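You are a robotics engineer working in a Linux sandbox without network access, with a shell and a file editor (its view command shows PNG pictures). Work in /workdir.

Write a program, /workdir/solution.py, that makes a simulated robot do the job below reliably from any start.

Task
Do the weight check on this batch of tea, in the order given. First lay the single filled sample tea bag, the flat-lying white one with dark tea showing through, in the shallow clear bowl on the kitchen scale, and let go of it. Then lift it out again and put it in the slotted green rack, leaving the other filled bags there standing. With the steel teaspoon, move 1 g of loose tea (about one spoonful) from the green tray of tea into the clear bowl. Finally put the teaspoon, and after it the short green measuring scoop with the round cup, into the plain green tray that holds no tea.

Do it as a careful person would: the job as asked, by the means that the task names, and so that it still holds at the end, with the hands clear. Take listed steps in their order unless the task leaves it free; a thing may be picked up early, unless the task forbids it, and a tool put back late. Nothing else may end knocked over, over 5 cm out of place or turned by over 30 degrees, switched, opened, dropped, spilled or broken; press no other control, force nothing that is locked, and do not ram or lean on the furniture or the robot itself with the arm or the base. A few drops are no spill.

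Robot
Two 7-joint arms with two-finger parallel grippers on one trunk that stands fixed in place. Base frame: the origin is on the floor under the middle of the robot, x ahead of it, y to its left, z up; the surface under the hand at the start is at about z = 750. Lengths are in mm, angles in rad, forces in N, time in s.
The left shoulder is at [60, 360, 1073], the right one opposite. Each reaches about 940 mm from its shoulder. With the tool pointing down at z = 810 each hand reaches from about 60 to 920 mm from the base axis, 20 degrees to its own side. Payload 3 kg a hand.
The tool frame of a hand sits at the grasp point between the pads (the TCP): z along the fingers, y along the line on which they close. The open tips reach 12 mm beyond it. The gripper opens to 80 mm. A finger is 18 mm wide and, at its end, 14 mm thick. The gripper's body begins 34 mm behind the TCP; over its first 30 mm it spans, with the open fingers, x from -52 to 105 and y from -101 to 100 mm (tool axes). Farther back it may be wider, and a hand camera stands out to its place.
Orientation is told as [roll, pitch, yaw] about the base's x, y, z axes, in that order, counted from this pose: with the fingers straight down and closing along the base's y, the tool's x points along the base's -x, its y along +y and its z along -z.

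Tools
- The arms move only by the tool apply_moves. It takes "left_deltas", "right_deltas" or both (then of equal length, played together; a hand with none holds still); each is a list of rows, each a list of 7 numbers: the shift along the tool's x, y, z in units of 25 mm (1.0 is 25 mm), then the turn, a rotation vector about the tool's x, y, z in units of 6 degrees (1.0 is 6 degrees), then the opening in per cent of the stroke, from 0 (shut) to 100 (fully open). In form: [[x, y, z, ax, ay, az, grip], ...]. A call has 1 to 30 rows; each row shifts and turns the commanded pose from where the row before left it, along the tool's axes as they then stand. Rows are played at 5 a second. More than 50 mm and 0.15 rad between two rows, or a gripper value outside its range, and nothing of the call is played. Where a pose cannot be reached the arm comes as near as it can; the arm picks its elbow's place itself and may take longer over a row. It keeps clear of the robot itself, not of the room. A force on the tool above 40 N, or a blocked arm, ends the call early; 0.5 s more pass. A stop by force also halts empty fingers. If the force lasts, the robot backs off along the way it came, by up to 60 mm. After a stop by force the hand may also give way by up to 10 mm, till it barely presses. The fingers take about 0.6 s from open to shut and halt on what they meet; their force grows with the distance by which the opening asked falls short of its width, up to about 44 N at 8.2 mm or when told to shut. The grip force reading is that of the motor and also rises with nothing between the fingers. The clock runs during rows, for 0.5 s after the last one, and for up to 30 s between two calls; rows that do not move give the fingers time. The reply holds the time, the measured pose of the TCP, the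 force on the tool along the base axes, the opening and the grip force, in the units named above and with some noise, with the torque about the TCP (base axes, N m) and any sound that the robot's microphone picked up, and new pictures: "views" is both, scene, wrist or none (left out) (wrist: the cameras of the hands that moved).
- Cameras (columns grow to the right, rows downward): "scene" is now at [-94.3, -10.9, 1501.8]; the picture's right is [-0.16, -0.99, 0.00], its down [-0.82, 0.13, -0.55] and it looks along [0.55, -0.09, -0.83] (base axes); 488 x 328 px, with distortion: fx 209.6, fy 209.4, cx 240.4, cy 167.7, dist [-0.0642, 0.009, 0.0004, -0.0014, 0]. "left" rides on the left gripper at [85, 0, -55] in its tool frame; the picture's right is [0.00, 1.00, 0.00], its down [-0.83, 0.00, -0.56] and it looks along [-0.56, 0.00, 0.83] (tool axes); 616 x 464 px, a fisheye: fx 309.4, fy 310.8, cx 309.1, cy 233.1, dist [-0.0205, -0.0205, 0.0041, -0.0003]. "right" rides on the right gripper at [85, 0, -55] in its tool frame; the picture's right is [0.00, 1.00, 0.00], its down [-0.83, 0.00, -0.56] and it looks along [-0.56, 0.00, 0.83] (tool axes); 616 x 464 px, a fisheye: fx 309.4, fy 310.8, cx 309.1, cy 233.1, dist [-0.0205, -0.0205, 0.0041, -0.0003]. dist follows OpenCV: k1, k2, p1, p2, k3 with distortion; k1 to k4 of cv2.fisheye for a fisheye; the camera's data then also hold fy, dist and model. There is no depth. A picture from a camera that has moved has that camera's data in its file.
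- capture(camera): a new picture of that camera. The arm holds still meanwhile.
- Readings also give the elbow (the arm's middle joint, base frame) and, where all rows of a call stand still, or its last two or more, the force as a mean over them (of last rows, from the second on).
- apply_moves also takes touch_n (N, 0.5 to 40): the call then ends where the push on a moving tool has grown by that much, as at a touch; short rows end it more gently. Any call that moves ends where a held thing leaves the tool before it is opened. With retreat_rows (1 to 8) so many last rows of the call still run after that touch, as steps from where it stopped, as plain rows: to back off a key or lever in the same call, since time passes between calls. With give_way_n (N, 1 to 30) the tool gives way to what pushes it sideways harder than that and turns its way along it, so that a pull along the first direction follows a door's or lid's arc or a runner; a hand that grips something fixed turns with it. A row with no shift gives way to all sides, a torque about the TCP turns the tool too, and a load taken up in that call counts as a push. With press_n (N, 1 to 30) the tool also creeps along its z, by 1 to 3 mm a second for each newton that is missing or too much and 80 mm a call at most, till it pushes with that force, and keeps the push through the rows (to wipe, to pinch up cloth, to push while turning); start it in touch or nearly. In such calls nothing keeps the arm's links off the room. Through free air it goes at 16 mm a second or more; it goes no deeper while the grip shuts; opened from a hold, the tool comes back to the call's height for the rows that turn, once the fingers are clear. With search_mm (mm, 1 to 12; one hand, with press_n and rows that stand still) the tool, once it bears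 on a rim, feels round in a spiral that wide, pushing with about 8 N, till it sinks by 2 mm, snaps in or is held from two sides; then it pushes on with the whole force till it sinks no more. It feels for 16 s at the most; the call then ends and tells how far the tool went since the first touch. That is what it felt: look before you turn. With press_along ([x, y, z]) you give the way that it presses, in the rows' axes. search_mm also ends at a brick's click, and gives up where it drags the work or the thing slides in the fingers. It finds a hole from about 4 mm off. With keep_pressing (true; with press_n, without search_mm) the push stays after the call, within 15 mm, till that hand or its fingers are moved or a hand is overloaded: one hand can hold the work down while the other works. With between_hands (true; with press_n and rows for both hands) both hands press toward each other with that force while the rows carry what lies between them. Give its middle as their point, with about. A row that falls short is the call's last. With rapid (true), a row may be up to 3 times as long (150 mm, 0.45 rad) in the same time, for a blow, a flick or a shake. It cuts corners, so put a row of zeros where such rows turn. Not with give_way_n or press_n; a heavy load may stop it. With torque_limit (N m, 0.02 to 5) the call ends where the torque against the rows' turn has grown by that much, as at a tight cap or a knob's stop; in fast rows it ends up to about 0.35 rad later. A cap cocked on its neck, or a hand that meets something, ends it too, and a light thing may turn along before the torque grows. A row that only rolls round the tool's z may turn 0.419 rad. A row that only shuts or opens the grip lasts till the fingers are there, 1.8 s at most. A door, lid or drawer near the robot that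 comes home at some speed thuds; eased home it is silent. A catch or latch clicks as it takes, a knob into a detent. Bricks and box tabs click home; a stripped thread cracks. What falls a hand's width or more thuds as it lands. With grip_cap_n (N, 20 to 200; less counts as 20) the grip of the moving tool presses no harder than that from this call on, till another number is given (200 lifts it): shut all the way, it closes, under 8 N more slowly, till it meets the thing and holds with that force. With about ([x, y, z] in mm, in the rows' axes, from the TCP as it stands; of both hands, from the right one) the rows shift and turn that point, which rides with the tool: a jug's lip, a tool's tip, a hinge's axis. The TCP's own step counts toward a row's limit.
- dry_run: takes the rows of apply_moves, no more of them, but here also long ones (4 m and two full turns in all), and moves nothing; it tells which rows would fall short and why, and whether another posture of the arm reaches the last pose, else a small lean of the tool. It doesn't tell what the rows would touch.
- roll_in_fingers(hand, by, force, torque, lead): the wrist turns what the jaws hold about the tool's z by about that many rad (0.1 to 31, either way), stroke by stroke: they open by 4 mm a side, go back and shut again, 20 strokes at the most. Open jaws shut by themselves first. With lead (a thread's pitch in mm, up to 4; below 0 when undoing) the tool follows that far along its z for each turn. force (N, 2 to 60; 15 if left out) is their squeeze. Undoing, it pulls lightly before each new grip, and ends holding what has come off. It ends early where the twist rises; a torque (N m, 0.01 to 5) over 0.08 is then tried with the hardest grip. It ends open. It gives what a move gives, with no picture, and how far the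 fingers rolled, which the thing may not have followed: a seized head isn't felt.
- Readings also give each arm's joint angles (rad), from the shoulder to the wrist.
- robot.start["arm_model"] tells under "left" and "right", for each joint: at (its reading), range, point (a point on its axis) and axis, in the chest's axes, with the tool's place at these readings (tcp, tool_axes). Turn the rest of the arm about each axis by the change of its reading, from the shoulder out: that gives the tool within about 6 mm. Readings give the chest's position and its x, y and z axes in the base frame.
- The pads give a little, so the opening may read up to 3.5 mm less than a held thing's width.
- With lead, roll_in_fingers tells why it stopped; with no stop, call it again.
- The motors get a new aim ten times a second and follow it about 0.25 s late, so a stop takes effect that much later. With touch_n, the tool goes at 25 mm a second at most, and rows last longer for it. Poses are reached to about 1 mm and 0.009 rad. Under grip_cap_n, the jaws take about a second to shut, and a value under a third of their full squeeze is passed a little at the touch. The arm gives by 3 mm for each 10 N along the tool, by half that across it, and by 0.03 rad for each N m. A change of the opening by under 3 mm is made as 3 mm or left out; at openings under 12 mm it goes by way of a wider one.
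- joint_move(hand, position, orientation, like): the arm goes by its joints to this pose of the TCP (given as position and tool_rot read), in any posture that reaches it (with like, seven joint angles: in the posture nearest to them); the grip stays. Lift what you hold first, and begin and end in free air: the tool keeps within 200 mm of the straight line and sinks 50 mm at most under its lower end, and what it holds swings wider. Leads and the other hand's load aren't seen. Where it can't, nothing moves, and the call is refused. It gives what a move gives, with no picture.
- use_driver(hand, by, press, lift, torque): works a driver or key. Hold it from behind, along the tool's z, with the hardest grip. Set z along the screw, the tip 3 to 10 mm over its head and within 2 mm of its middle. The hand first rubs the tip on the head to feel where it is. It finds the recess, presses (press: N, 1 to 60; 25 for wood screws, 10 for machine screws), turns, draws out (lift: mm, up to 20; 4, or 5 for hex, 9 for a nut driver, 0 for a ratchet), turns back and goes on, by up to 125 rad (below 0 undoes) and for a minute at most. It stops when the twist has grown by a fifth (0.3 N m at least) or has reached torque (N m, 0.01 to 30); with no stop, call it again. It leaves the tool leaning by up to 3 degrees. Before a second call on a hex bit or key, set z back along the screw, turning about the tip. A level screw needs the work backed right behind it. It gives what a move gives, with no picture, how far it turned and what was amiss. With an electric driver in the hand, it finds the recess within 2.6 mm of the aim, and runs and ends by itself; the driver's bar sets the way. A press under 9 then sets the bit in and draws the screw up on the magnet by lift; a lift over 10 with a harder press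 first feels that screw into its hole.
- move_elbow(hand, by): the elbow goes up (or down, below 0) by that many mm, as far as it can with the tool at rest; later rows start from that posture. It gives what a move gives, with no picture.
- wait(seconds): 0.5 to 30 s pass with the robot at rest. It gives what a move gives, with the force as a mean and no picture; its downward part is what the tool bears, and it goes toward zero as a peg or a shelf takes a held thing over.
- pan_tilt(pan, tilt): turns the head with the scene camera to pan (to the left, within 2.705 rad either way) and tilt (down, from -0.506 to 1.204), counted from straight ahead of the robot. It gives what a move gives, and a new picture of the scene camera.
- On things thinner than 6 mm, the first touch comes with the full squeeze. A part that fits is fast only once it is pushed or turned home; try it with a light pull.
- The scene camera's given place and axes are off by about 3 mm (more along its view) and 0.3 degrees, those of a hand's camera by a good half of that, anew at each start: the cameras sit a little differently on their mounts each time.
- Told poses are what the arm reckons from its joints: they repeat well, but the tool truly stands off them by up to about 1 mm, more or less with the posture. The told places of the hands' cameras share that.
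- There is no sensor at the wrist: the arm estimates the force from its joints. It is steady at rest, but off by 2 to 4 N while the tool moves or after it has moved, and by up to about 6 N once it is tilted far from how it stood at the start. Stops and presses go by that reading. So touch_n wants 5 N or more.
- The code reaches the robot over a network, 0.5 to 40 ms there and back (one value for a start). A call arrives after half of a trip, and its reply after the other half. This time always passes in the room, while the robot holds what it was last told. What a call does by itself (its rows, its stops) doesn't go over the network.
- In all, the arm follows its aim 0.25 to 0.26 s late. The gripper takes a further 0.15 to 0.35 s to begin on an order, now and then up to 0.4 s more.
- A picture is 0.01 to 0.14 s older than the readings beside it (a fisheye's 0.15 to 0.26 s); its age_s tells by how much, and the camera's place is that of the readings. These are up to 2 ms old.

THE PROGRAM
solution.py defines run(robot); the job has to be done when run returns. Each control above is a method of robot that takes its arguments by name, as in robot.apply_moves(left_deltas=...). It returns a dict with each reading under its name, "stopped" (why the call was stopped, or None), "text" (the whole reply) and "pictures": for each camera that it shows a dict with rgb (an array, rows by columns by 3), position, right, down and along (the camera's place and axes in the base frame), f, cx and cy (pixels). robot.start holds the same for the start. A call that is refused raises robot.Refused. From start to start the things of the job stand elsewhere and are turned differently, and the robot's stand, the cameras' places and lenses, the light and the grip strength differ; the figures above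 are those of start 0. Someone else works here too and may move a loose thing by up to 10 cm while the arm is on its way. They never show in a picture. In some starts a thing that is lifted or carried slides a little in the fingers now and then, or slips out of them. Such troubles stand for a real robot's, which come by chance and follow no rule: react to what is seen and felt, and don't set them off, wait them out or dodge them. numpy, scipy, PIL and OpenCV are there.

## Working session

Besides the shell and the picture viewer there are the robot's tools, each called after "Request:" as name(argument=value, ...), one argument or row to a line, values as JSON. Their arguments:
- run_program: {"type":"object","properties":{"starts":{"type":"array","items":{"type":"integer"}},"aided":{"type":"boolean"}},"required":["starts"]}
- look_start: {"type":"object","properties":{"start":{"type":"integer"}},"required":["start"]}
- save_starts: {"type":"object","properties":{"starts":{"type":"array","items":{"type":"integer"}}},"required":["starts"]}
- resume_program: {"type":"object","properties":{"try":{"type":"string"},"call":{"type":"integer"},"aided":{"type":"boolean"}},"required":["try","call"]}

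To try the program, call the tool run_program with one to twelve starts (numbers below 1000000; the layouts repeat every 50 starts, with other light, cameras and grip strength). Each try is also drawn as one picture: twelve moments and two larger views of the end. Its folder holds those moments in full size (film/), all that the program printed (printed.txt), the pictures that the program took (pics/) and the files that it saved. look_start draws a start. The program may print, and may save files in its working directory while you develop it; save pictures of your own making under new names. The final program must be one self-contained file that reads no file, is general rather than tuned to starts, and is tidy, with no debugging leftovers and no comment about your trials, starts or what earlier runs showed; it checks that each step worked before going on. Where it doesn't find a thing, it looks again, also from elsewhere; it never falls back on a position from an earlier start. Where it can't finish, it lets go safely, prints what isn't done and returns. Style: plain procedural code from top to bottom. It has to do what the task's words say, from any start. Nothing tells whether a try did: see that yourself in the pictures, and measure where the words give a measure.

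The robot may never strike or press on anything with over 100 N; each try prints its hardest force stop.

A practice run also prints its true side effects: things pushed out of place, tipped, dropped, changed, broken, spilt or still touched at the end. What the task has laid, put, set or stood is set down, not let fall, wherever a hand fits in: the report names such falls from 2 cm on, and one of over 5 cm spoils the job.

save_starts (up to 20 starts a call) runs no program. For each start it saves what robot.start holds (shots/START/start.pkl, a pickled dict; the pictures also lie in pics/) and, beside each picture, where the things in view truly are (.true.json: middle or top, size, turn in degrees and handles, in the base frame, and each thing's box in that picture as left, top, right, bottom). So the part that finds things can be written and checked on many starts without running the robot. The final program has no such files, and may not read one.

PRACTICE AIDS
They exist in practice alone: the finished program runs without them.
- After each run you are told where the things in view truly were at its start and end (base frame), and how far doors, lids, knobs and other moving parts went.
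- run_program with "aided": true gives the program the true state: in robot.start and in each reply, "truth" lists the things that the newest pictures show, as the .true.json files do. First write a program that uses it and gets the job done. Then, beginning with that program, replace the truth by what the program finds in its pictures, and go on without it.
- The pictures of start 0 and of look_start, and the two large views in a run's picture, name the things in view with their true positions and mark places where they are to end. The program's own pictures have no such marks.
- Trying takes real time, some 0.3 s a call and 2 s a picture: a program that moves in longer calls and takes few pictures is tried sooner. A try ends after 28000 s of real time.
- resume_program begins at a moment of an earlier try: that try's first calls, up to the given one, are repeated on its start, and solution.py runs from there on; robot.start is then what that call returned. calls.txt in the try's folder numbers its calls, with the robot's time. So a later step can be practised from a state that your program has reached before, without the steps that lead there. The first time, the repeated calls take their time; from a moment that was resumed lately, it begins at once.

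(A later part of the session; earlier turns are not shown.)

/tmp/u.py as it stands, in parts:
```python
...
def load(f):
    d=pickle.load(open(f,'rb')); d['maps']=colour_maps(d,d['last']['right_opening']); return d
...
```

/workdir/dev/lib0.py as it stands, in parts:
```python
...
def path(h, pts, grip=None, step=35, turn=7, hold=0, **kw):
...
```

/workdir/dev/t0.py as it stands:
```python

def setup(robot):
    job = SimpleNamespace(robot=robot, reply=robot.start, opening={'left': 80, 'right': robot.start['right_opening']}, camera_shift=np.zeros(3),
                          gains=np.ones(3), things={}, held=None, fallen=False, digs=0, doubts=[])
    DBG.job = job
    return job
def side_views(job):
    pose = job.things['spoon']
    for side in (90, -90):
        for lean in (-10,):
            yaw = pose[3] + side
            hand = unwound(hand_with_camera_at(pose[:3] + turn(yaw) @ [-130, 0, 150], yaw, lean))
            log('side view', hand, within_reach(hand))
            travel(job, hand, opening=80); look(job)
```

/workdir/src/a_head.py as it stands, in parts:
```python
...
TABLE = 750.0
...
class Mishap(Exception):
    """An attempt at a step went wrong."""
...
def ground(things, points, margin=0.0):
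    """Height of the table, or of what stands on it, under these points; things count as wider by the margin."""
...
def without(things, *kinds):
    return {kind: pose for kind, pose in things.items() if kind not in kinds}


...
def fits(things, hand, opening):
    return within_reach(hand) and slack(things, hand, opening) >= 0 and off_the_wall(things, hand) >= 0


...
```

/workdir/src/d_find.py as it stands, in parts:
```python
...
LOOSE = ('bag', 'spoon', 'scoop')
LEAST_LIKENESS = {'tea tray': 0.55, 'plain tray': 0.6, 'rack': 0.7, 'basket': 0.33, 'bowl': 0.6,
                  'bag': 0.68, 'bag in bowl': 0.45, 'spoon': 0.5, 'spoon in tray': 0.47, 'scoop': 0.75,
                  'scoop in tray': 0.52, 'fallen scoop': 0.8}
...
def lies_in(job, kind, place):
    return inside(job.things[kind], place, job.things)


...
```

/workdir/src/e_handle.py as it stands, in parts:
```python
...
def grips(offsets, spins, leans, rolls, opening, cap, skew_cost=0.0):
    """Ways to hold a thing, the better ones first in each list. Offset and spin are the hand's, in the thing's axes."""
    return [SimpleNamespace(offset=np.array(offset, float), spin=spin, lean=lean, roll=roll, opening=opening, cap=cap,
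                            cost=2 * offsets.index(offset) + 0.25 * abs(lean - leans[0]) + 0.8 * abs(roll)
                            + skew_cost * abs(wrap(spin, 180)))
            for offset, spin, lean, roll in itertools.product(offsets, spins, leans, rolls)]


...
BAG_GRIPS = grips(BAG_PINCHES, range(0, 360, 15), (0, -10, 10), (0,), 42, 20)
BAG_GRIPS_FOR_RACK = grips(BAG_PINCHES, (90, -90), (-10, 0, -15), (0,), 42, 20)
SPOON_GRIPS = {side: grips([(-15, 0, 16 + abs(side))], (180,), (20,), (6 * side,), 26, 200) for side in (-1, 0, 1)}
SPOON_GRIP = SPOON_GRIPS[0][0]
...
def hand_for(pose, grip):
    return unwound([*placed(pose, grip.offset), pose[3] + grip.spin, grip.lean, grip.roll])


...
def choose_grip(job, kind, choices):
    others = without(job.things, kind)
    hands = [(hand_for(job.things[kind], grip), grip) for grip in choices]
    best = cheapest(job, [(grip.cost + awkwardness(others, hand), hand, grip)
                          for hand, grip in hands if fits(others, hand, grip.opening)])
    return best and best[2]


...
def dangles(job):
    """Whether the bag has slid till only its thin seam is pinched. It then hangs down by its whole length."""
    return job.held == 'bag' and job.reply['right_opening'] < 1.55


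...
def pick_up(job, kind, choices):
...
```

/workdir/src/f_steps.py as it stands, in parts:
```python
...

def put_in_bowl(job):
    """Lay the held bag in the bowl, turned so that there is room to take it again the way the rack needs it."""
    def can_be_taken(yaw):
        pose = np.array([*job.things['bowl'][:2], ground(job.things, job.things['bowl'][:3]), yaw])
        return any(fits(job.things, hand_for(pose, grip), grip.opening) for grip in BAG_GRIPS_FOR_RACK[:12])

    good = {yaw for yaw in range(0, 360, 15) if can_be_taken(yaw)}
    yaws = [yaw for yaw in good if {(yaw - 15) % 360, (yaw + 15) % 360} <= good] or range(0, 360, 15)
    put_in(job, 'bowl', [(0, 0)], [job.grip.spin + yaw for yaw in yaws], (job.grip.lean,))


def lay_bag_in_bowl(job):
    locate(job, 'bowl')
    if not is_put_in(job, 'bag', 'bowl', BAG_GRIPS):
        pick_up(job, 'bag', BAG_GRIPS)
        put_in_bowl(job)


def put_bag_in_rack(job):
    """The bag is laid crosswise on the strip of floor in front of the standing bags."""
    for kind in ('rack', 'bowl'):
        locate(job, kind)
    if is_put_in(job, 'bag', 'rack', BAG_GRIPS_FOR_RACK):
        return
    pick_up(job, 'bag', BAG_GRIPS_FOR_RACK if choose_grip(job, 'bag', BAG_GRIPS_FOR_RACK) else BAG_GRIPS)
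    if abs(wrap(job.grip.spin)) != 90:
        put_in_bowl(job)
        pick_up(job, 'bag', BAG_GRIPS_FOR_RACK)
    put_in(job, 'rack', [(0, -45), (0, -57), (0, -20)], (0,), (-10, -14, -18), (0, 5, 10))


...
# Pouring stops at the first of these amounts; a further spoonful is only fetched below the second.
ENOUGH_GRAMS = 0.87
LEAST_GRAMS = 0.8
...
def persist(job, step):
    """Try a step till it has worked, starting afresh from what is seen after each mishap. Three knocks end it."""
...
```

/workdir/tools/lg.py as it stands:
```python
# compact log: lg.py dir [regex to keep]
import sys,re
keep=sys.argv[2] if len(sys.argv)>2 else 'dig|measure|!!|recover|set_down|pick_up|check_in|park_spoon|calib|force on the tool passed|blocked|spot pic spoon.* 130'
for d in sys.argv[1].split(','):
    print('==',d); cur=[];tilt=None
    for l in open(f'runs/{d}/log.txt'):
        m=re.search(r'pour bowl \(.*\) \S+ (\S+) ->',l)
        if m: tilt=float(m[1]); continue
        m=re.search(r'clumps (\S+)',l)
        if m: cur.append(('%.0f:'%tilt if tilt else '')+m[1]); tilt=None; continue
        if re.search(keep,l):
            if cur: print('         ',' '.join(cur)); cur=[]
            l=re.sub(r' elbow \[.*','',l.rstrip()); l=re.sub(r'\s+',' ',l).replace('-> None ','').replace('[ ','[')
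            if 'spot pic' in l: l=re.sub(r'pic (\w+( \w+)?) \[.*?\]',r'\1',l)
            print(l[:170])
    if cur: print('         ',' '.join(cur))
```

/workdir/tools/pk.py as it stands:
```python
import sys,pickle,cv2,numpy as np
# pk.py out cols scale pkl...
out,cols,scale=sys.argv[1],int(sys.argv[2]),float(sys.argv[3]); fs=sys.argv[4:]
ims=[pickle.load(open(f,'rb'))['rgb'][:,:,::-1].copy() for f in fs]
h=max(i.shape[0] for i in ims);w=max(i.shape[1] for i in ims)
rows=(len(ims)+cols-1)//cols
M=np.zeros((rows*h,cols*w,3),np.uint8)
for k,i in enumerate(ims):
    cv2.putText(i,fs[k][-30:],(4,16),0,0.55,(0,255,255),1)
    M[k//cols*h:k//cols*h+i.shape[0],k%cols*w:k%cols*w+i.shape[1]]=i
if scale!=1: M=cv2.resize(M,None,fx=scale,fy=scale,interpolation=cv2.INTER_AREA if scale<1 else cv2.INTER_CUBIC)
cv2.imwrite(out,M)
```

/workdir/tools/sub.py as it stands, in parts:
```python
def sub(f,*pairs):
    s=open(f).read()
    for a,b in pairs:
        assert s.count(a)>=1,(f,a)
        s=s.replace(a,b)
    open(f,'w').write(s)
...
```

Request:
run_program(
  starts=[112,117,118,119,150,151,152,153,154,155,156,157],
  aided=true,
)

```text
start 112: the program ran to its end; ended at 686 s after 417 calls; force stops 0; side effects: none; picture: runs/039_start112/film.png
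truly, at the start (base frame, mm): sample tea bag middle [590.0, 67.0, 757.0], turned -90.0 degrees; weighing bowl middle [729.0, -314.0, 801.0], turned -90.0 degrees; slotted rack middle [801.0, 265.0, 781.0], turned -90.0 degrees; teaspoon middle [582.0, -112.0, 757.0], turned -76.0 degrees; tea tray middle [802.0, -130.0, 780.0], turned -89.0 degrees; bright green tray middle [791.0, 36.0, 780.0], turned -87.0 degrees; measuring scoop middle [541.0, -480.0, 763.0], turned 101.0 degrees; filled tea bag middle [703.0, 173.0, 825.0], turned -89.0 degrees; filled tea bag middle [723.0, 173.0, 825.0], turned -90.0 degrees; filled tea bag middle [710.0, 249.0, 825.0], turned -89.0 degrees; tare button middle [639.0, -301.0, 772.0], slid to -0.0 (shut 0.0, open 2.0); power button middle [645.0, -281.0, 772.0], slid to -0.0 (shut 0.0, open 2.0); filled tea bag middle [740.0, 173.0, 824.0], turned -89.0 degrees; filled tea bag middle [727.0, 248.0, 826.0], turned -91.0 degrees; filled tea bag middle [757.0, 172.0, 826.0], turned -90.0 degrees; filled tea bag middle [748.0, 249.0, 824.0], turned -89.0 degrees
truly, at the end (base frame, mm): sample tea bag middle [643.0, 205.0, 782.0]; weighing bowl middle [729.0, -314.0, 801.0], turned -90.0 degrees; slotted rack middle [801.0, 265.0, 781.0], turned -90.0 degrees; teaspoon middle [791.0, 9.0, 761.0], turned 2.0 degrees; tea tray middle [802.0, -130.0, 780.0], turned -89.0 degrees; bright green tray middle [791.0, 36.0, 780.0], turned -87.0 degrees; measuring scoop middle [704.0, 37.0, 767.0], turned 162.0 degrees; tare button middle [639.0, -301.0, 772.0], slid to -0.0 (shut 0.0, open 2.0); power button middle [645.0, -281.0, 772.0], slid to -0.0 (shut 0.0, open 2.0); kitchen scale middle [706.0, -308.0, 766.0], turned -105.0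 degrees; empty tea bag middle [677.0, -457.0, 758.0]; empty tea bag middle [687.0, -466.0, 757.0]; pink basket middle [747.0, -463.0, 786.0], turned -91.0 degrees; empty tea bag middle [766.0, -466.0, 797.0]; bag bundle middle [795.0, -464.0, 798.0], turned -91.0 degrees
truly, parts that move: tare button slides from 0 (shut) to 2 (open) mm: -0 at the start, -0 to -0 on the way, -0 at the end; power button slides from 0 (shut) to 2 (open) mm: -0 at the start, -0 to -0 on the way, -0 at the end
tea in the bowl: about 0.87 g
done

start 117: the program ran to its end; ended at 350 s after 222 calls; force stops 0; side effects: none; picture: runs/039_start117/film.png
truly, at the start (base frame, mm): sample tea bag middle [540.0, 117.0, 757.0], turned -90.0 degrees; weighing bowl middle [679.0, -264.0, 801.0], turned -90.0 degrees; slotted rack middle [751.0, 315.0, 781.0], turned -90.0 degrees; teaspoon middle [505.0, -158.0, 757.0], turned 86.0 degrees; tea tray middle [752.0, -80.0, 780.0], turned -88.0 degrees; bright green tray middle [741.0, 86.0, 780.0], turned -87.0 degrees; measuring scoop middle [478.0, -450.0, 763.0], turned -51.0 degrees; filled tea bag middle [653.0, 223.0, 825.0], turned -89.0 degrees; filled tea bag middle [673.0, 224.0, 825.0], turned -90.0 degrees; filled tea bag middle [690.0, 223.0, 824.0], turned -89.0 degrees; filled tea bag middle [707.0, 222.0, 826.0], turned -90.0 degrees; filled tea bag middle [660.0, 300.0, 825.0], turned -89.0 degrees; filled tea bag middle [728.0, 223.0, 825.0], turned -91.0 degrees; filled tea bag middle [677.0, 299.0, 826.0], turned -91.0 degrees; filled tea bag middle [697.0, 299.0, 824.0], turned -89.0 degrees; filled tea bag middle [745.0, 223.0, 825.0], turned -90.0 degrees
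truly, at the end (base frame, mm): sample tea bag middle [580.0, 275.0, 782.0]; weighing bowl middle [679.0, -264.0, 801.0], turned -90.0 degrees; slotted rack middle [751.0, 315.0, 781.0], turned -90.0 degrees; teaspoon middle [771.0, 61.0, 761.0], turned 4.0 degrees; tea tray middle [752.0, -80.0, 780.0], turned -88.0 degrees; bright green tray middle [741.0, 86.0, 780.0], turned -87.0 degrees; measuring scoop middle [674.0, 91.0, 767.0], turned 14.0 degrees; tare button middle [589.0, -251.0, 772.0], slid to -0.0 (shut 0.0, open 2.0); power button middle [595.0, -231.0, 772.0], slid to -0.0 (shut 0.0, open 2.0); kitchen scale middle [656.0, -258.0, 766.0], turned -105.0 degrees; empty tea bag middle [626.0, -402.0, 756.0]; empty tea bag middle [627.0, -406.0, 758.0]; empty tea bag middle [637.0, -416.0, 757.0]; pink basket middle [697.0, -412.0, 786.0], turned -91.0 degrees; empty tea bag middle [716.0, -415.0, 797.0]; bag bundle middle [745.0, -414.0, 798.0], turned -91.0 degrees
truly, parts that move: tare button slides from 0 (shut) to 2 (open) mm: -0 at the start, -0 to -0 on the way, -0 at the end; power button slides from 0 (shut) to 2 (open) mm: -0 at the start, -0 to -0 on the way, -0 at the end
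tea in the bowl: about 0.94 g
done

start 118: the program ran to its end; ended at 321 s after 209 calls; force stops 0; side effects: sample bag was dropped, not set down; sample tea bag was let fall 7 cm into its place; picture: runs/039_start118/film.png
truly, at the start (base frame, mm): sample tea bag middle [490.0, 17.0, 757.0], turned -90.0 degrees; weighing bowl middle [629.0, -364.0, 801.0], turned -90.0 degrees; slotted rack middle [701.0, 215.0, 781.0], turned -90.0 degrees; teaspoon middle [443.0, -277.0, 757.0], turned -104.0 degrees; tea tray middle [702.0, -180.0, 780.0], turned -88.0 degrees; bright green tray middle [691.0, -14.0, 780.0], turned -87.0 degrees; measuring scoop middle [439.0, -522.0, 763.0], turned -66.0 degrees; empty tea bag middle [666.0, -515.0, 797.0]; tare button middle [539.0, -351.0, 772.0], slid to -0.0 (shut 0.0, open 2.0); power button middle [545.0, -331.0, 772.0], slid to -0.0 (shut 0.0, open 2.0); pink basket middle [647.0, -512.0, 786.0], turned -91.0 degrees; bag bundle middle [695.0, -514.0, 798.0], turned -91.0 degrees; empty tea bag middle [577.0, -506.0, 758.0]; empty tea bag middle [576.0, -502.0, 756.0]; empty tea bag middle [567.0, -508.0, 754.0]; kitchen scale middle [606.0, -358.0, 766.0], turned -105.0 degrees
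truly, at the end (base frame, mm): sample tea bag middle [521.0, -396.0, 765.0]; weighing bowl middle [629.0, -364.0, 801.0], turned -90.0 degrees; slotted rack middle [701.0, 216.0, 781.0], turned -90.0 degrees; teaspoon middle [443.0, -277.0, 757.0], turned -104.0 degrees; tea tray middle [702.0, -180.0, 780.0], turned -88.0 degrees; bright green tray middle [691.0, -14.0, 780.0], turned -87.0 degrees; measuring scoop middle [439.0, -522.0, 763.0], turned -66.0 degrees; power button middle [545.0, -331.0, 772.0], slid to -0.0 (shut 0.0, open 2.0); tare button middle [539.0, -351.0, 772.0], slid to -0.0 (shut 0.0, open 2.0); kitchen scale middle [606.0, -358.0, 766.0], turned -105.0 degrees; empty tea bag middle [577.0, -506.0, 758.0]; empty tea bag middle [587.0, -516.0, 757.0]; empty tea bag middle [666.0, -515.0, 797.0]; pink basket middle [647.0, -513.0, 786.0], turned -91.0 degrees; bag bundle middle [695.0, -514.0, 798.0], turned -91.0 degrees; filled tea bag middle [617.0, 274.0, 826.0], turned -89.0 degrees
truly, parts that move: tare button slides from 0 (shut) to 2 (open) mm: -0 at the start, -0 to -0 on the way, -0 at the end; power button slides from 0 (shut) to 2 (open) mm: -0 at the start, -0 to -0 on the way, -0 at the end
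put_bag_in_rack: stopped in row 7 (right hand): the held thing left the tool; the commanded pose is now the measured one
put_bag_in_rack: there is no room to take the bag
put_bag_in_rack: there is no room to take the bag
put_bag_in_rack: there is no room to take the bag
put_bag_in_rack: there is no room to take the bag
put_bag_in_rack: there is no room to take the bag
put_bag_in_rack: there is no room to take the bag
put_bag_in_rack: there is no room to take the bag
put_bag_in_rack: there is no room to take the bag
put_bag_in_rack: there is no room to take the bag
put_bag_in_rack: there is no room to take the bag
put_bag_in_rack: there is no room to take the bag
not done: put the sample bag in the rack; spoon 1 g of tea into the bowl; put the teaspoon in the plain tray; put the scoop in the plain tray

start 119: the program ran to its end; ended at 530 s after 317 calls; force stops 0; side effects: none; picture: runs/039_start119/film.png
truly, at the start (base frame, mm): sample tea bag middle [590.0, 17.0, 757.0], turned -90.0 degrees; weighing bowl middle [729.0, -364.0, 801.0], turned -90.0 degrees; slotted rack middle [801.0, 215.0, 781.0], turned -90.0 degrees; teaspoon middle [543.0, -162.0, 757.0], turned 4.0 degrees; tea tray middle [802.0, -180.0, 780.0], turned -89.0 degrees; bright green tray middle [791.0, -14.0, 780.0], turned -87.0 degrees; measuring scoop middle [524.0, -323.0, 763.0], turned 109.0 degrees; tare button middle [639.0, -351.0, 772.0], slid to -0.0 (shut 0.0, open 2.0); power button middle [645.0, -331.0, 772.0], slid to -0.0 (shut 0.0, open 2.0); kitchen scale middle [706.0, -358.0, 766.0], turned -105.0 degrees; empty tea bag middle [676.0, -502.0, 756.0]; empty tea bag middle [677.0, -507.0, 758.0]; empty tea bag middle [766.0, -516.0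, 797.0]; empty tea bag middle [667.0, -508.0, 754.0]; empty tea bag middle [676.0, -513.0, 755.0]; empty tea bag middle [687.0, -516.0, 757.0]
truly, at the end (base frame, mm): sample tea bag middle [636.0, 173.0, 781.0]; weighing bowl middle [729.0, -365.0, 801.0], turned -90.0 degrees; slotted rack middle [801.0, 215.0, 781.0], turned -90.0 degrees; teaspoon middle [821.0, -37.0, 761.0], turned 3.0 degrees; tea tray middle [802.0, -180.0, 780.0], turned -89.0 degrees; bright green tray middle [791.0, -14.0, 780.0], turned -87.0 degrees; measuring scoop middle [719.0, -5.0, 767.0], turned 75.0 degrees; kitchen scale middle [706.0, -358.0, 766.0], turned -105.0 degrees; empty tea bag middle [677.0, -507.0, 758.0]; empty tea bag middle [687.0, -516.0, 757.0]; pink basket middle [747.0, -513.0, 786.0], turned -91.0 degrees; empty tea bag middle [766.0, -516.0, 797.0]
truly, parts that move: tare button slides from 0 (shut) to 2 (open) mm: -0 at the start, -0 to -0 on the way, -0 at the end; power button slides from 0 (shut) to 2 (open) mm: -0 at the start, -0 to -0 on the way, -0 at the end
tea in the bowl: about 0.92 g
done

start 150: the program ran to its end; ended at 348 s after 225 calls; force stops 0; side effects: none; picture: runs/039_start150/film.png
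truly, at the start (base frame, mm): sample tea bag middle [540.0, 117.0, 757.0], turned -90.0 degrees; weighing bowl middle [679.0, -264.0, 801.0], turned -90.0 degrees; slotted rack middle [751.0, 315.0, 781.0], turned -90.0 degrees; teaspoon middle [469.0, -115.0, 757.0], turned -93.0 degrees; tea tray middle [752.0, -80.0, 780.0], turned -88.0 degrees; bright green tray middle [741.0, 86.0, 780.0], turned -87.0 degrees; measuring scoop middle [485.0, -246.0, 763.0], turned 167.0 degrees; filled tea bag middle [653.0, 223.0, 825.0], turned -89.0 degrees; filled tea bag middle [673.0, 224.0, 825.0], turned -90.0 degrees; filled tea bag middle [690.0, 223.0, 824.0], turned -89.0 degrees; filled tea bag middle [660.0, 300.0, 825.0], turned -89.0 degrees; filled tea bag middle [677.0, 299.0, 826.0], turned -91.0 degrees; filled tea bag middle [707.0, 222.0, 826.0], turned -90.0 degrees; filled tea bag middle [697.0, 299.0, 824.0], turned -89.0 degrees; filled tea bag middle [728.0, 223.0, 825.0], turned -91.0 degrees; filled tea bag middle [715.0, 297.0, 825.0], turned -89.0 degrees
truly, at the end (base frame, mm): sample tea bag middle [580.0, 263.0, 784.0]; weighing bowl middle [679.0, -264.0, 801.0], turned -90.0 degrees; slotted rack middle [751.0, 316.0, 781.0], turned -90.0 degrees; teaspoon middle [767.0, 62.0, 761.0], turned 3.0 degrees; tea tray middle [752.0, -80.0, 780.0], turned -88.0 degrees; bright green tray middle [741.0, 86.0, 780.0], turned -87.0 degrees; measuring scoop middle [659.0, 75.0, 767.0], turned -123.0 degrees; tare button middle [589.0, -251.0, 772.0], slid to -0.0 (shut 0.0, open 2.0); power button middle [595.0, -231.0, 772.0], slid to -0.0 (shut 0.0, open 2.0); kitchen scale middle [656.0, -258.0, 766.0], turned -105.0 degrees; empty tea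 bag middle [626.0, -402.0, 756.0]; empty tea bag middle [627.0, -406.0, 758.0]; empty tea bag middle [637.0, -416.0, 757.0]; pink basket middle [697.0, -412.0, 786.0], turned -91.0 degrees; empty tea bag middle [716.0, -415.0, 797.0]; bag bundle middle [745.0, -414.0, 798.0], turned -91.0 degrees
truly, parts that move: tare button slides from 0 (shut) to 2 (open) mm: -0 at the start, -0 to -0 on the way, -0 at the end; power button slides from 0 (shut) to 2 (open) mm: -0 at the start, -0 to -0 on the way, -0 at the end
tea in the bowl: about 1.31 g
done

start 151: the program ran to its end; ended at 394 s after 246 calls; force stops 0; side effects: none; picture: runs/039_start151/film.png
truly, at the start (base frame, mm): sample tea bag middle [590.0, 117.0, 757.0], turned -90.0 degrees; weighing bowl middle [729.0, -264.0, 801.0], turned -90.0 degrees; slotted rack middle [801.0, 315.0, 781.0], turned -90.0 degrees; teaspoon middle [552.0, -93.0, 757.0], turned -29.0 degrees; tea tray middle [802.0, -80.0, 780.0], turned -89.0 degrees; bright green tray middle [791.0, 86.0, 780.0], turned -87.0 degrees; measuring scoop middle [542.0, -210.0, 763.0], turned -22.0 degrees; tare button middle [639.0, -251.0, 772.0], slid to -0.0 (shut 0.0, open 2.0); power button middle [645.0, -231.0, 772.0], slid to -0.0 (shut 0.0, open 2.0); filled tea bag middle [703.0, 223.0, 825.0], turned -89.0 degrees; filled tea bag middle [723.0, 223.0, 825.0], turned -90.0 degrees; filled tea bag middle [740.0, 223.0, 824.0], turned -89.0 degrees; filled tea bag middle [757.0, 222.0, 826.0], turned -90.0 degrees; filled tea bag middle [710.0, 299.0, 825.0], turned -89.0 degrees; kitchen scale middle [706.0, -258.0, 766.0], turned -105.0 degrees; filled tea bag middle [778.0, 223.0, 825.0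], turned -91.0 degrees
truly, at the end (base frame, mm): sample tea bag middle [630.0, 257.0, 782.0]; weighing bowl middle [729.0, -264.0, 801.0], turned -90.0 degrees; slotted rack middle [801.0, 315.0, 781.0], turned -90.0 degrees; teaspoon middle [759.0, 58.0, 761.0], turned 3.0 degrees; tea tray middle [802.0, -80.0, 780.0], turned -89.0 degrees; bright green tray middle [791.0, 86.0, 780.0], turned -87.0 degrees; measuring scoop middle [724.0, 90.0, 767.0], turned 38.0 degrees; tare button middle [639.0, -251.0, 772.0], slid to -0.0 (shut 0.0, open 2.0); power button middle [645.0, -231.0, 772.0], slid to -0.0 (shut 0.0, open 2.0); empty tea bag middle [676.0, -402.0, 756.0]; empty tea bag middle [677.0, -407.0, 758.0]; kitchen scale middle [706.0, -258.0, 766.0], turned -105.0 degrees; empty tea bag middle [687.0, -416.0, 757.0]; pink basket middle [747.0, -413.0, 786.0], turned -91.0 degrees; empty tea bag middle [766.0, -416.0, 797.0]; bag bundle middle [795.0, -414.0, 798.0], turned -91.0 degrees
truly, parts that move: tare button slides from 0 (shut) to 2 (open) mm: -0 at the start, -0 to -0 on the way, -0 at the end; power button slides from 0 (shut) to 2 (open) mm: -0 at the start, -0 to -0 on the way, -0 at the end
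tea in the bowl: about 0.84 g
done

start 152: the program ran to its end; ended at 337 s after 211 calls; force stops 0; side effects: none; picture: runs/039_start152/film.png
truly, at the start (base frame, mm): sample tea bag middle [590.0, 67.0, 757.0], turned -90.0 degrees; weighing bowl middle [729.0, -314.0, 801.0], turned -90.0 degrees; slotted rack middle [801.0, 265.0, 781.0], turned -90.0 degrees; teaspoon middle [551.0, -95.0, 757.0], turned 163.0 degrees; tea tray middle [802.0, -130.0, 780.0], turned -88.0 degrees; bright green tray middle [791.0, 36.0, 780.0], turned -87.0 degrees; measuring scoop middle [526.0, -337.0, 763.0], turned 128.0 degrees; filled tea bag middle [703.0, 173.0, 825.0], turned -89.0 degrees; filled tea bag middle [723.0, 174.0, 825.0], turned -90.0 degrees; filled tea bag middle [740.0, 173.0, 824.0], turned -89.0 degrees; filled tea bag middle [710.0, 250.0, 825.0], turned -89.0 degrees; filled tea bag middle [757.0, 172.0, 826.0], turned -90.0 degrees; filled tea bag middle [727.0, 249.0, 826.0], turned -91.0 degrees; filled tea bag middle [747.0, 249.0, 824.0], turned -89.0 degrees; filled tea bag middle [778.0, 173.0, 825.0], turned -91.0 degrees; filled tea bag middle [765.0, 247.0, 825.0], turned -89.0 degrees
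truly, at the end (base frame, mm): sample tea bag middle [635.0, 204.0, 781.0]; weighing bowl middle [729.0, -314.0, 801.0], turned -90.0 degrees; slotted rack middle [801.0, 266.0, 781.0], turned -90.0 degrees; teaspoon middle [782.0, 10.0, 761.0], turned 3.0 degrees; tea tray middle [802.0, -130.0, 780.0], turned -89.0 degrees; bright green tray middle [791.0, 36.0, 780.0], turned -87.0 degrees; measuring scoop middle [708.0, 26.0, 767.0], turned -123.0 degrees; tare button middle [639.0, -301.0, 772.0], slid to -0.0 (shut 0.0, open 2.0); power button middle [645.0, -281.0, 772.0], slid to -0.0 (shut 0.0, open 2.0); kitchen scale middle [706.0, -308.0, 766.0], turned -105.0 degrees; empty tea bag middle [676.0, -452.0, 756.0]; empty tea bag middle [677.0, -456.0, 758.0]; empty tea bag middle [687.0, -466.0, 757.0]; pink basket middle [747.0, -462.0, 786.0], turned -91.0 degrees; empty tea bag middle [766.0, -465.0, 797.0]; bag bundle middle [795.0, -464.0, 798.0], turned -91.0 degrees
truly, parts that move: tare button slides from 0 (shut) to 2 (open) mm: -0 at the start, -0 to -0 on the way, -0 at the end; power button slides from 0 (shut) to 2 (open) mm: -0 at the start, -0 to -0 on the way, -0 at the end
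tea in the bowl: about 1.18 g
done

start 153: the program ran to its end; ended at 386 s after 246 calls; force stops 0; side effects: none; picture: runs/039_start153/film.png
truly, at the start (base frame, mm): sample tea bag middle [490.0, 67.0, 757.0], turned -90.0 degrees; weighing bowl middle [629.0, -314.0, 801.0], turned -90.0 degrees; slotted rack middle [701.0, 265.0, 781.0], turned -90.0 degrees; teaspoon middle [432.0, -69.0, 757.0], turned 101.0 degrees; tea tray middle [702.0, -130.0, 780.0], turned -89.0 degrees; bright green tray middle [691.0, 36.0, 780.0], turned -87.0 degrees; measuring scoop middle [460.0, -320.0, 763.0], turned 92.0 degrees; filled tea bag middle [678.0, 173.0, 825.0], turned -91.0 degrees; filled tea bag middle [657.0, 172.0, 826.0], turned -90.0 degrees; filled tea bag middle [695.0, 173.0, 825.0], turned -90.0 degrees; filled tea bag middle [640.0, 173.0, 824.0], turned -89.0 degrees; filled tea bag middle [717.0, 173.0, 824.0], turned -91.0 degrees; filled tea bag middle [623.0, 173.0, 825.0], turned -90.0 degrees; tare button middle [539.0, -301.0, 772.0], slid to -0.0 (shut 0.0, open 2.0); filled tea bag middle [734.0, 171.0, 827.0], turned -91.0 degrees; filled tea bag middle [603.0, 173.0, 825.0], turned -89.0 degrees
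truly, at the end (base frame, mm): sample tea bag middle [550.0, 218.0, 782.0]; weighing bowl middle [629.0, -314.0, 801.0], turned -90.0 degrees; slotted rack middle [701.0, 265.0, 781.0], turned -90.0 degrees; teaspoon middle [721.0, 11.0, 761.0], turned 4.0 degrees; tea tray middle [702.0, -130.0, 780.0], turned -89.0 degrees; bright green tray middle [691.0, 36.0, 780.0], turned -87.0 degrees; measuring scoop middle [604.0, 38.0, 767.0], turned 167.0 degrees; tare button middle [539.0, -301.0, 772.0], slid to -0.0 (shut 0.0, open 2.0); power button middle [545.0, -281.0, 772.0], slid to -0.0 (shut 0.0, open 2.0); kitchen scale middle [606.0, -308.0, 766.0], turned -105.0 degrees; empty tea bag middle [576.0, -452.0, 756.0]; empty tea bag middle [577.0, -457.0, 758.0]; empty tea bag middle [587.0, -466.0, 757.0]; empty tea bag middle [666.0, -466.0, 797.0]; pink basket middle [647.0, -463.0, 786.0], turned -91.0 degrees; bag bundle middle [695.0, -464.0, 798.0], turned -91.0 degrees
truly, parts that move: tare button slides from 0 (shut) to 2 (open) mm: -0 at the start, -0 to -0 on the way, -0 at the end; power button slides from 0 (shut) to 2 (open) mm: -0 at the start, -0 to -0 on the way, -0 at the end
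tea in the bowl: about 0.95 g
done

start 154: the program ran to its end; ended at 378 s after 233 calls; force stops 0; side effects: none; picture: runs/039_start154/film.png
truly, at the start (base frame, mm): sample tea bag middle [540.0, 17.0, 757.0], turned -90.0 degrees; weighing bowl middle [679.0, -364.0, 801.0], turned -90.0 degrees; slotted rack middle [751.0, 215.0, 781.0], turned -90.0 degrees; teaspoon middle [505.0, -115.0, 757.0], turned 3.0 degrees; tea tray middle [752.0, -180.0, 780.0], turned -88.0 degrees; bright green tray middle [741.0, -14.0, 780.0], turned -87.0 degrees; measuring scoop middle [479.0, -360.0, 763.0], turned 37.0 degrees; tare button middle [589.0, -351.0, 772.0], slid to -0.0 (shut 0.0, open 2.0); power button middle [595.0, -331.0, 772.0], slid to -0.0 (shut 0.0, open 2.0); filled tea bag middle [653.0, 123.0, 825.0], turned -89.0 degrees; filled tea bag middle [673.0, 124.0, 825.0], turned -90.0 degrees; filled tea bag middle [660.0, 200.0, 825.0], turned -89.0 degrees; filled tea bag middle [677.0, 199.0, 826.0], turned -91.0 degrees; filled tea bag middle [690.0, 123.0, 824.0], turned -89.0 degrees; kitchen scale middle [656.0, -358.0, 766.0], turned -105.0 degrees; filled tea bag middle [697.0, 199.0, 824.0], turned -89.0 degrees
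truly, at the end (base frame, mm): sample tea bag middle [596.0, 163.0, 781.0]; weighing bowl middle [679.0, -362.0, 801.0], turned -91.0 degrees; slotted rack middle [751.0, 216.0, 781.0], turned -90.0 degrees; teaspoon middle [770.0, -38.0, 761.0], turned 3.0 degrees; tea tray middle [752.0, -180.0, 780.0], turned -88.0 degrees; bright green tray middle [741.0, -14.0, 780.0], turned -87.0 degrees; measuring scoop middle [677.0, -12.0, 767.0], turned 21.0 degrees; power button middle [595.0, -331.0, 772.0], slid to -0.0 (shut 0.0, open 2.0); tare button middle [589.0, -351.0, 772.0], slid to -0.0 (shut 0.0, open 2.0); kitchen scale middle [656.0, -358.0, 766.0], turned -105.0 degrees; empty tea bag middle [626.0, -502.0, 756.0]; empty tea bag middle [627.0, -506.0, 758.0]; empty tea bag middle [637.0, -516.0, 757.0]; pink basket middle [697.0, -512.0, 786.0], turned -91.0 degrees; empty tea bag middle [716.0, -515.0, 797.0]; bag bundle middle [745.0, -514.0, 798.0], turned -91.0 degrees
truly, parts that move: tare button slides from 0 (shut) to 2 (open) mm: -0 at the start, -0 to -0 on the way, -0 at the end; power button slides from 0 (shut) to 2 (open) mm: -0 at the start, -0 to -0 on the way, -0 at the end
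tea in the bowl: about 0.91 g
done

start 155: the program ran to its end; ended at 378 s after 246 calls; force stops 0; side effects: none; picture: runs/039_start155/film.png
truly, at the start (base frame, mm): sample tea bag middle [590.0, 17.0, 757.0], turned -90.0 degrees; weighing bowl middle [729.0, -364.0, 801.0], turned -90.0 degrees; slotted rack middle [801.0, 215.0, 781.0], turned -90.0 degrees; teaspoon middle [552.0, -153.0, 757.0], turned 122.0 degrees; tea tray middle [802.0, -180.0, 780.0], turned -88.0 degrees; bright green tray middle [791.0, -14.0, 780.0], turned -87.0 degrees; measuring scoop middle [524.0, -446.0, 763.0], turned -120.0 degrees; tare button middle [639.0, -351.0, 772.0], slid to -0.0 (shut 0.0, open 2.0); power button middle [645.0, -331.0, 772.0], slid to -0.0 (shut 0.0, open 2.0); filled tea bag middle [703.0, 123.0, 825.0], turned -89.0 degrees; filled tea bag middle [710.0, 200.0, 825.0], turned -89.0 degrees; filled tea bag middle [723.0, 124.0, 825.0], turned -90.0 degrees; filled tea bag middle [727.0, 199.0, 826.0], turned -91.0 degrees; filled tea bag middle [740.0, 123.0, 824.0], turned -89.0 degrees; filled tea bag middle [747.0, 199.0, 824.0], turned -89.0 degrees; filled tea bag middle [757.0, 122.0, 826.0], turned -90.0 degrees
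truly, at the end (base frame, mm): sample tea bag middle [641.0, 163.0, 782.0]; weighing bowl middle [729.0, -364.0, 801.0], turned -90.0 degrees; slotted rack middle [801.0, 216.0, 781.0], turned -90.0 degrees; teaspoon middle [801.0, -40.0, 761.0], turned 3.0 degrees; tea tray middle [802.0, -180.0, 780.0], turned -88.0 degrees; bright green tray middle [791.0, -14.0, 780.0], turned -87.0 degrees; measuring scoop middle [707.0, -28.0, 767.0], turned -87.0 degrees; tare button middle [639.0, -351.0, 772.0], slid to -0.0 (shut 0.0, open 2.0); power button middle [645.0, -331.0, 772.0], slid to -0.0 (shut 0.0, open 2.0); kitchen scale middle [706.0, -358.0, 766.0], turned -105.0 degrees; empty tea bag middle [677.0, -506.0, 758.0]; empty tea bag middle [687.0, -516.0, 757.0]; pink basket middle [747.0, -512.0, 786.0], turned -91.0 degrees; empty tea bag middle [766.0, -515.0, 797.0]
truly, parts that move: tare button slides from 0 (shut) to 2 (open) mm: -0 at the start, -0 to -0 on the way, -0 at the end; power button slides from 0 (shut) to 2 (open) mm: -0 at the start, -0 to -0 on the way, -0 at the end
tea in the bowl: about 0.90 g
done

start 156: the program ran to its end; ended at 390 s after 242 calls; force stops 0; side effects: none; picture: runs/039_start156/film.png
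truly, at the start (base frame, mm): sample tea bag middle [540.0, 67.0, 757.0], turned -90.0 degrees; weighing bowl middle [679.0, -314.0, 801.0], turned -90.0 degrees; slotted rack middle [751.0, 265.0, 781.0], turned -90.0 degrees; teaspoon middle [469.0, -72.0, 757.0], turned 98.0 degrees; tea tray middle [752.0, -130.0, 780.0], turned -89.0 degrees; bright green tray middle [741.0, 36.0, 780.0], turned -87.0 degrees; measuring scoop middle [476.0, -275.0, 763.0], turned -108.0 degrees; filled tea bag middle [653.0, 173.0, 825.0], turned -89.0 degrees; filled tea bag middle [673.0, 173.0, 825.0], turned -90.0 degrees; filled tea bag middle [690.0, 173.0, 824.0], turned -89.0 degrees; filled tea bag middle [707.0, 172.0, 826.0], turned -90.0 degrees; filled tea bag middle [660.0, 249.0, 825.0], turned -89.0 degrees; filled tea bag middle [728.0, 173.0, 825.0], turned -91.0 degrees; filled tea bag middle [677.0, 248.0, 826.0], turned -91.0 degrees; filled tea bag middle [698.0, 249.0, 824.0], turned -89.0 degrees; filled tea bag middle [745.0, 173.0, 825.0], turned -90.0 degrees
truly, at the end (base frame, mm): sample tea bag middle [580.0, 221.0, 783.0]; weighing bowl middle [679.0, -314.0, 801.0], turned -90.0 degrees; slotted rack middle [751.0, 265.0, 781.0], turned -90.0 degrees; teaspoon middle [771.0, 8.0, 761.0], turned 4.0 degrees; tea tray middle [752.0, -130.0, 780.0], turned -89.0 degrees; bright green tray middle [741.0, 36.0, 780.0], turned -87.0 degrees; measuring scoop middle [657.0, 23.0, 767.0], turned -124.0 degrees; tare button middle [589.0, -301.0, 772.0], slid to -0.0 (shut 0.0, open 2.0); power button middle [595.0, -281.0, 772.0], slid to -0.0 (shut 0.0, open 2.0); kitchen scale middle [656.0, -308.0, 766.0], turned -105.0 degrees; empty tea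 bag middle [626.0, -452.0, 756.0]; empty tea bag middle [627.0, -457.0, 758.0]; empty tea bag middle [637.0, -466.0, 757.0]; pink basket middle [697.0, -463.0, 786.0], turned -91.0 degrees; empty tea bag middle [716.0, -466.0, 797.0]; bag bundle middle [745.0, -464.0, 798.0], turned -91.0 degrees
truly, parts that move: tare button slides from 0 (shut) to 2 (open) mm: -0 at the start, -0 to -0 on the way, -0 at the end; power button slides from 0 (shut) to 2 (open) mm: -0 at the start, -0 to -0 on the way, -0 at the end
tea in the bowl: about 0.82 g
done

start 157: the program ran to its end; ended at 430 s after 262 calls; force stops 0; side effects: none; picture: runs/039_start157/film.png
truly, at the start (base frame, mm): sample tea bag middle [490.0, 67.0, 757.0], turned -90.0 degrees; weighing bowl middle [629.0, -314.0, 801.0], turned -90.0 degrees; slotted rack middle [701.0, 265.0, 781.0], turned -90.0 degrees; teaspoon middle [504.0, -53.0, 757.0], turned 88.0 degrees; tea tray middle [702.0, -130.0, 780.0], turned -88.0 degrees; bright green tray middle [691.0, 36.0, 780.0], turned -87.0 degrees; measuring scoop middle [451.0, -335.0, 763.0], turned 69.0 degrees; filled tea bag middle [678.0, 173.0, 825.0], turned -91.0 degrees; filled tea bag middle [695.0, 173.0, 825.0], turned -90.0 degrees; filled tea bag middle [657.0, 172.0, 826.0], turned -90.0 degrees; filled tea bag middle [717.0, 174.0, 824.0], turned -91.0 degrees; filled tea bag middle [640.0, 173.0, 824.0], turned -89.0 degrees; filled tea bag middle [734.0, 171.0, 827.0], turned -91.0 degrees; filled tea bag middle [623.0, 174.0, 825.0], turned -90.0 degrees; filled tea bag middle [751.0, 173.0, 828.0], turned -90.0 degrees; filled tea bag middle [603.0, 173.0, 825.0], turned -89.0 degrees
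truly, at the end (base frame, mm): sample tea bag middle [535.0, 220.0, 781.0]; weighing bowl middle [629.0, -314.0, 801.0], turned -90.0 degrees; slotted rack middle [701.0, 265.0, 781.0], turned -90.0 degrees; teaspoon middle [719.0, 8.0, 761.0], turned 3.0 degrees; tea tray middle [702.0, -130.0, 780.0], turned -88.0 degrees; bright green tray middle [691.0, 36.0, 780.0], turned -87.0 degrees; measuring scoop middle [629.0, 35.0, 767.0], turned 1.0 degrees; tare button middle [539.0, -301.0, 772.0], slid to -0.0 (shut 0.0, open 2.0); power button middle [545.0, -281.0, 772.0], slid to -0.0 (shut 0.0, open 2.0); kitchen scale middle [606.0, -308.0, 766.0], turned -105.0 degrees; empty tea bag middle [576.0, -452.0, 756.0]; empty tea bag middle [577.0, -456.0, 758.0]; empty tea bag middle [587.0, -466.0, 757.0]; empty tea bag middle [666.0, -465.0, 797.0]; pink basket middle [647.0, -462.0, 786.0], turned -91.0 degrees; bag bundle middle [695.0, -464.0, 798.0], turned -91.0 degrees
truly, parts that move: power button slides from 0 (shut) to 2 (open) mm: -0 at the start, -0 to -0 on the way, -0 at the end; tare button slides from 0 (shut) to 2 (open) mm: -0 at the start, -0 to -0 on the way, -0 at the end
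tea in the bowl: about 0.92 g
done
```

```bash
cd /workdir; python3 tools/lg.py 039_start118 'spot pic bag|pick_up bag|set_down|!!|survey|held thing' | sed -n 6,16p | cut -c1-190; python3 tools/lg.py 039_start150,039_start152 ' dig '; ls runs/039_start118/*.pkl | sed -n 17,24p; grep -n "" runs/039_start118/calls.txt | sed -n 80,100p | tr '\n' ';'; python3 tools/pk.py view/a.png 2 0.8 $(ls runs/039_start118/*.pkl | sed -n '17p;20p')
```

```text
 92.1 set_down [605.9 -341.9 806. -15. -10. 0. ] hand [605.6 -341.8 850.9 -14.6 -10. -0.1] open 31.9 f 0
 94.3 spot bag 130 -> ([623.7 -363.5 785. 133.1] 0.44) p12 err [-5.3 1.5 -136.9] tilt None
 97.0 spot bag 130 -> ([623.4 -363.8 785. 132.7] 0.44) p13 err [-5.6 1.2 -137.3] tilt None
 108.9 spot bag 130 -> ([623.4 -363.9 785. 132.4] 0.43) p16 err [-5.6 1.1 -137.6] tilt None
 112.3 spot bag 120 -> ([616.8 -368.8 785. 134.3] 0.36) p17 err [-12.2 -3.8 -135.7] tilt None
 122.6 pick_up bag .. hand [612.8 -359.2 861.9 43.3 -0.1 -0.1] open 2.0 f 17
 124.6 move [array([612.8, -359.2, 863.6, 43.3, -0.1, -0.1]), array([469.3, -359.2, 863.6, 43.3, -0.1, -0.1]), array([469.3, -359.2, 840. , 43.3, -0.1, -0.1])] -> stopped
 140.1 spot bag 130 -> ([520.4 -394.5 750. 134.1] -0.03) p20 err [-0.6 1.5 -135.9] tilt None
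 154.7 survey ['bag'] {'tea tray': [702.0, -179.0, 750.0, 2.0], 'plain tray': [690.0, -13.0, 750.0, 3.0], 'rack': [542.0, 215.0, 750.0, 0.0], 'basket': [647.0, -509.0, 75
 168.9 spot bag 130 -> ([521. -394.3 750. 132.5] 0.01) p26 err [-0. 1.7 -137.5] tilt None
 168.9 approach bag .. !! Mishap('there is no room to take the bag')
== 039_start150
          0.0
 201.2 dig 0 81 -> None
          24:3.9 34:4.9 38:8.5 41:10.2 44:10.2 47:10.0 50:15.6
== 039_start152
          0.0
 207.0 dig 0 81 -> None
          24:0.0 36:2.0 41:3.8 45:9.0 48:14.0
runs/039_start118/p017_approach.pkl
runs/039_start118/p018_locate.pkl
runs/039_start118/p019_locate.pkl
runs/039_start118/p020_locate.pkl
runs/039_start118/p021_survey.pkl
runs/039_start118/p022_survey.pkl
runs/039_start118/p023_survey.pkl
runs/039_start118/p024_survey.pkl
80:80 132.0 s apply_moves;81:81 132.7 s apply_moves;82:82 132.7 s capture;83:83 137.0 s apply_moves;84:84 137.7 s apply_moves;85:85 137.7 s capture;86:86 139.3 s apply_moves;87:87 140.1 s apply_moves;88:88 140.1 s capture;89:89 142.3 s apply_moves;90:90 143.0 s apply_moves;91:91 143.1 s capture;92:92 145.2 s apply_moves;93:93 145.9 s apply_moves;94:94 145.9 s capture;95:95 148.6 s apply_moves;96:96 150.1 s apply_moves;97:97 150.1 s capture;98:98 151.5 s apply_moves;99:99 152.2 s apply_moves;100:100 152.2 s capture;
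```

View /workdir/view/a.png

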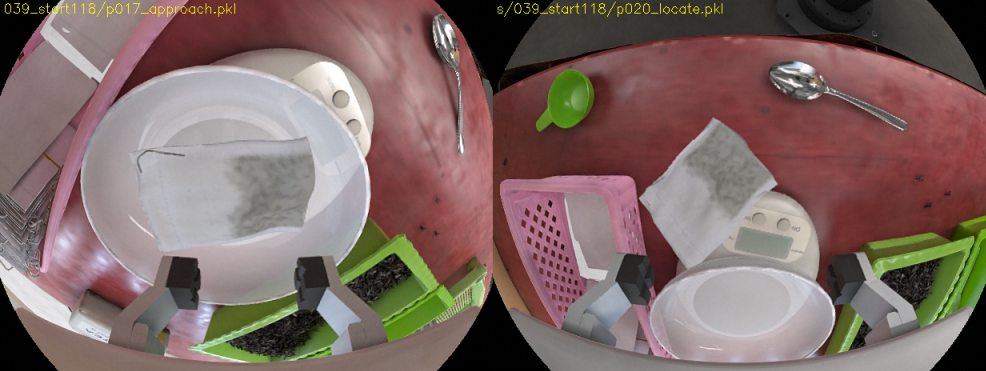

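```bash
cd /workdir && python3 - <<'EOF'
import sys; sys.path.insert(0,'tools')
from sub import *
sub('src/e_handle.py',("""SPOON_GRIPS = {""","""BAG_CORNERS = [(x, y, z) for z in (-15, 17) for x in (38, -38) for y in (0, 22, -22)]
BAG_CORNER_GRIPS = grips(BAG_CORNERS, range(0, 360, 15), (0, 15, -15, 30, -30), (0,), 34, 20)
SPOON_GRIPS = {"""),
('''    """Whether the bag has slid till only its thin seam is pinched. It then hangs down by its whole length."""
    return job.held == 'bag' and job.reply['right_opening'] < 1.55
''','''    """Whether the bag hangs down by its whole length: it was taken by one end, or has slid to its thin seam."""
    return job.held == 'bag' and (abs(job.grip.offset[0]) > 35 or job.reply['right_opening'] < 1.55)
'''))
sub('src/f_steps.py',('''def put_in_bowl(job):''','''def take_bag(job, *choices):
    """Pinch the bag with the first of these grips that there is room for, or else fetch it out by one end."""
    if job.things['bag'][2] == TABLE or lies_in(job, 'bag', 'bowl') or lies_in(job, 'bag', 'rack'):
        for ways in choices:
            if choose_grip(job, 'bag', ways):
                return pick_up(job, 'bag', ways)
    pick_up(job, 'bag', BAG_CORNER_GRIPS)
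    raise Mishap('the bag has to be laid flat first')


def put_in_bowl(job):'''),
("""        pick_up(job, 'bag', BAG_GRIPS)
""","""        take_bag(job, BAG_GRIPS)
"""),
("pick_up(job, 'bag', BAG_GRIPS_FOR_RACK if choose_grip(job, 'bag', BAG_GRIPS_FOR_RACK) else BAG_GRIPS)","take_bag(job, BAG_GRIPS_FOR_RACK, BAG_GRIPS)"),
("ENOUGH_GRAMS = 0.87","ENOUGH_GRAMS = 0.84"))
sub('src/d_find.py',("'bag': 0.68","'bag': 0.62"))
EOF
cat > dev/t6.py <<'EOF'

def run(robot):
    job = setup(robot)
    p = pickle.load(open('/workdir/runs/039_start118/p020_locate.pkl', 'rb'))
    job.things = p['things']; job.camera_shift = p['shift']; job.gains = p['gains']; job.fallen = True
    persist(job, put_bag_in_rack)
EOF
cat > /tmp/mc.py <<'EOF'
import sys,pickle,glob,time,numpy as np
exec(''.join(open(f).read() for f in sorted(glob.glob('/workdir/src/[a-f]_*.py'))))
T=pickle.load(open('/workdir/runs/039_start118/p020_locate.pkl','rb'))['things']; O=without(T,'bag')
rng=np.random.default_rng(0)
def ok(pose,G): return any(fits(O,hand_for(pose,g),g.opening) for g in G)
for pose in [np.array([521,-394,750,133.])]+[np.array([rng.uniform(470,560),rng.uniform(-400,-300),0,rng.uniform(0,360)]) for _ in range(24)]:
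    pose[2]=ground(without(O,*LOOSE),pose[:3]); t=time.time()
    print(pose.round(), pose[2]==750 and ok(pose,BAG_GRIPS), ok(pose,[g for g in BAG_CORNER_GRIPS if g.offset[2]+pose[2]<770]), '%.1f'%(time.time()-t), end=' | ')
EOF
python3 /tmp/mc.py; tools/build.sh dbg dev/t0.py dev/t6.py
```

```text
[ 521. -394.  782.  133.] False True 0.1 | [ 527. -373.  782.   15.] False True 0.4 | [ 471. -319.  750.  329.] True True 0.9 | [ 525. -327.  782.  196.] False True 0.0 | [ 554. -318.  782.    1.] False False 0.6 | [ 547. -397.  782.  263.] False False 0.6 | [ 486. -314.  750.  195.] True True 0.8 | [ 497. -358.  750.   10.] True True 1.4 | [ 481. -333.  750.  233.] True True 0.7 | [ 525. -362.  782.  359.] False True 0.4 | [ 558. -331.  820.  234.] False False 0.0 | [ 532. -361.  782.   49.] False True 0.5 | [ 535. -347.  782.  112.] False True 0.1 | [ 514. -311.  750.  336.] True True 1.3 | [ 502. -343.  750.  116.] True True 0.6 | [ 523. -366.  782.  141.] False True 0.0 | [ 550. -377.  820.  224.] False False 0.0 | [ 478. -317.  750.  283.] True True 0.6 | [ 492. -312.  750.   21.] True True 0.8 | [ 500. -385.  750.  162.] True True 0.7 | [ 542. -377.  782.   19.] False False 0.6 | [ 506. -380.  750.   33.] True True 1.4 | [ 522. -370.  782.  242.] False True 0.2 | [ 488. -306.  750.  131.] True True 0.6 | [ 479. -337.  750.  334.] True True 1.0 | 1239 solution.py
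```

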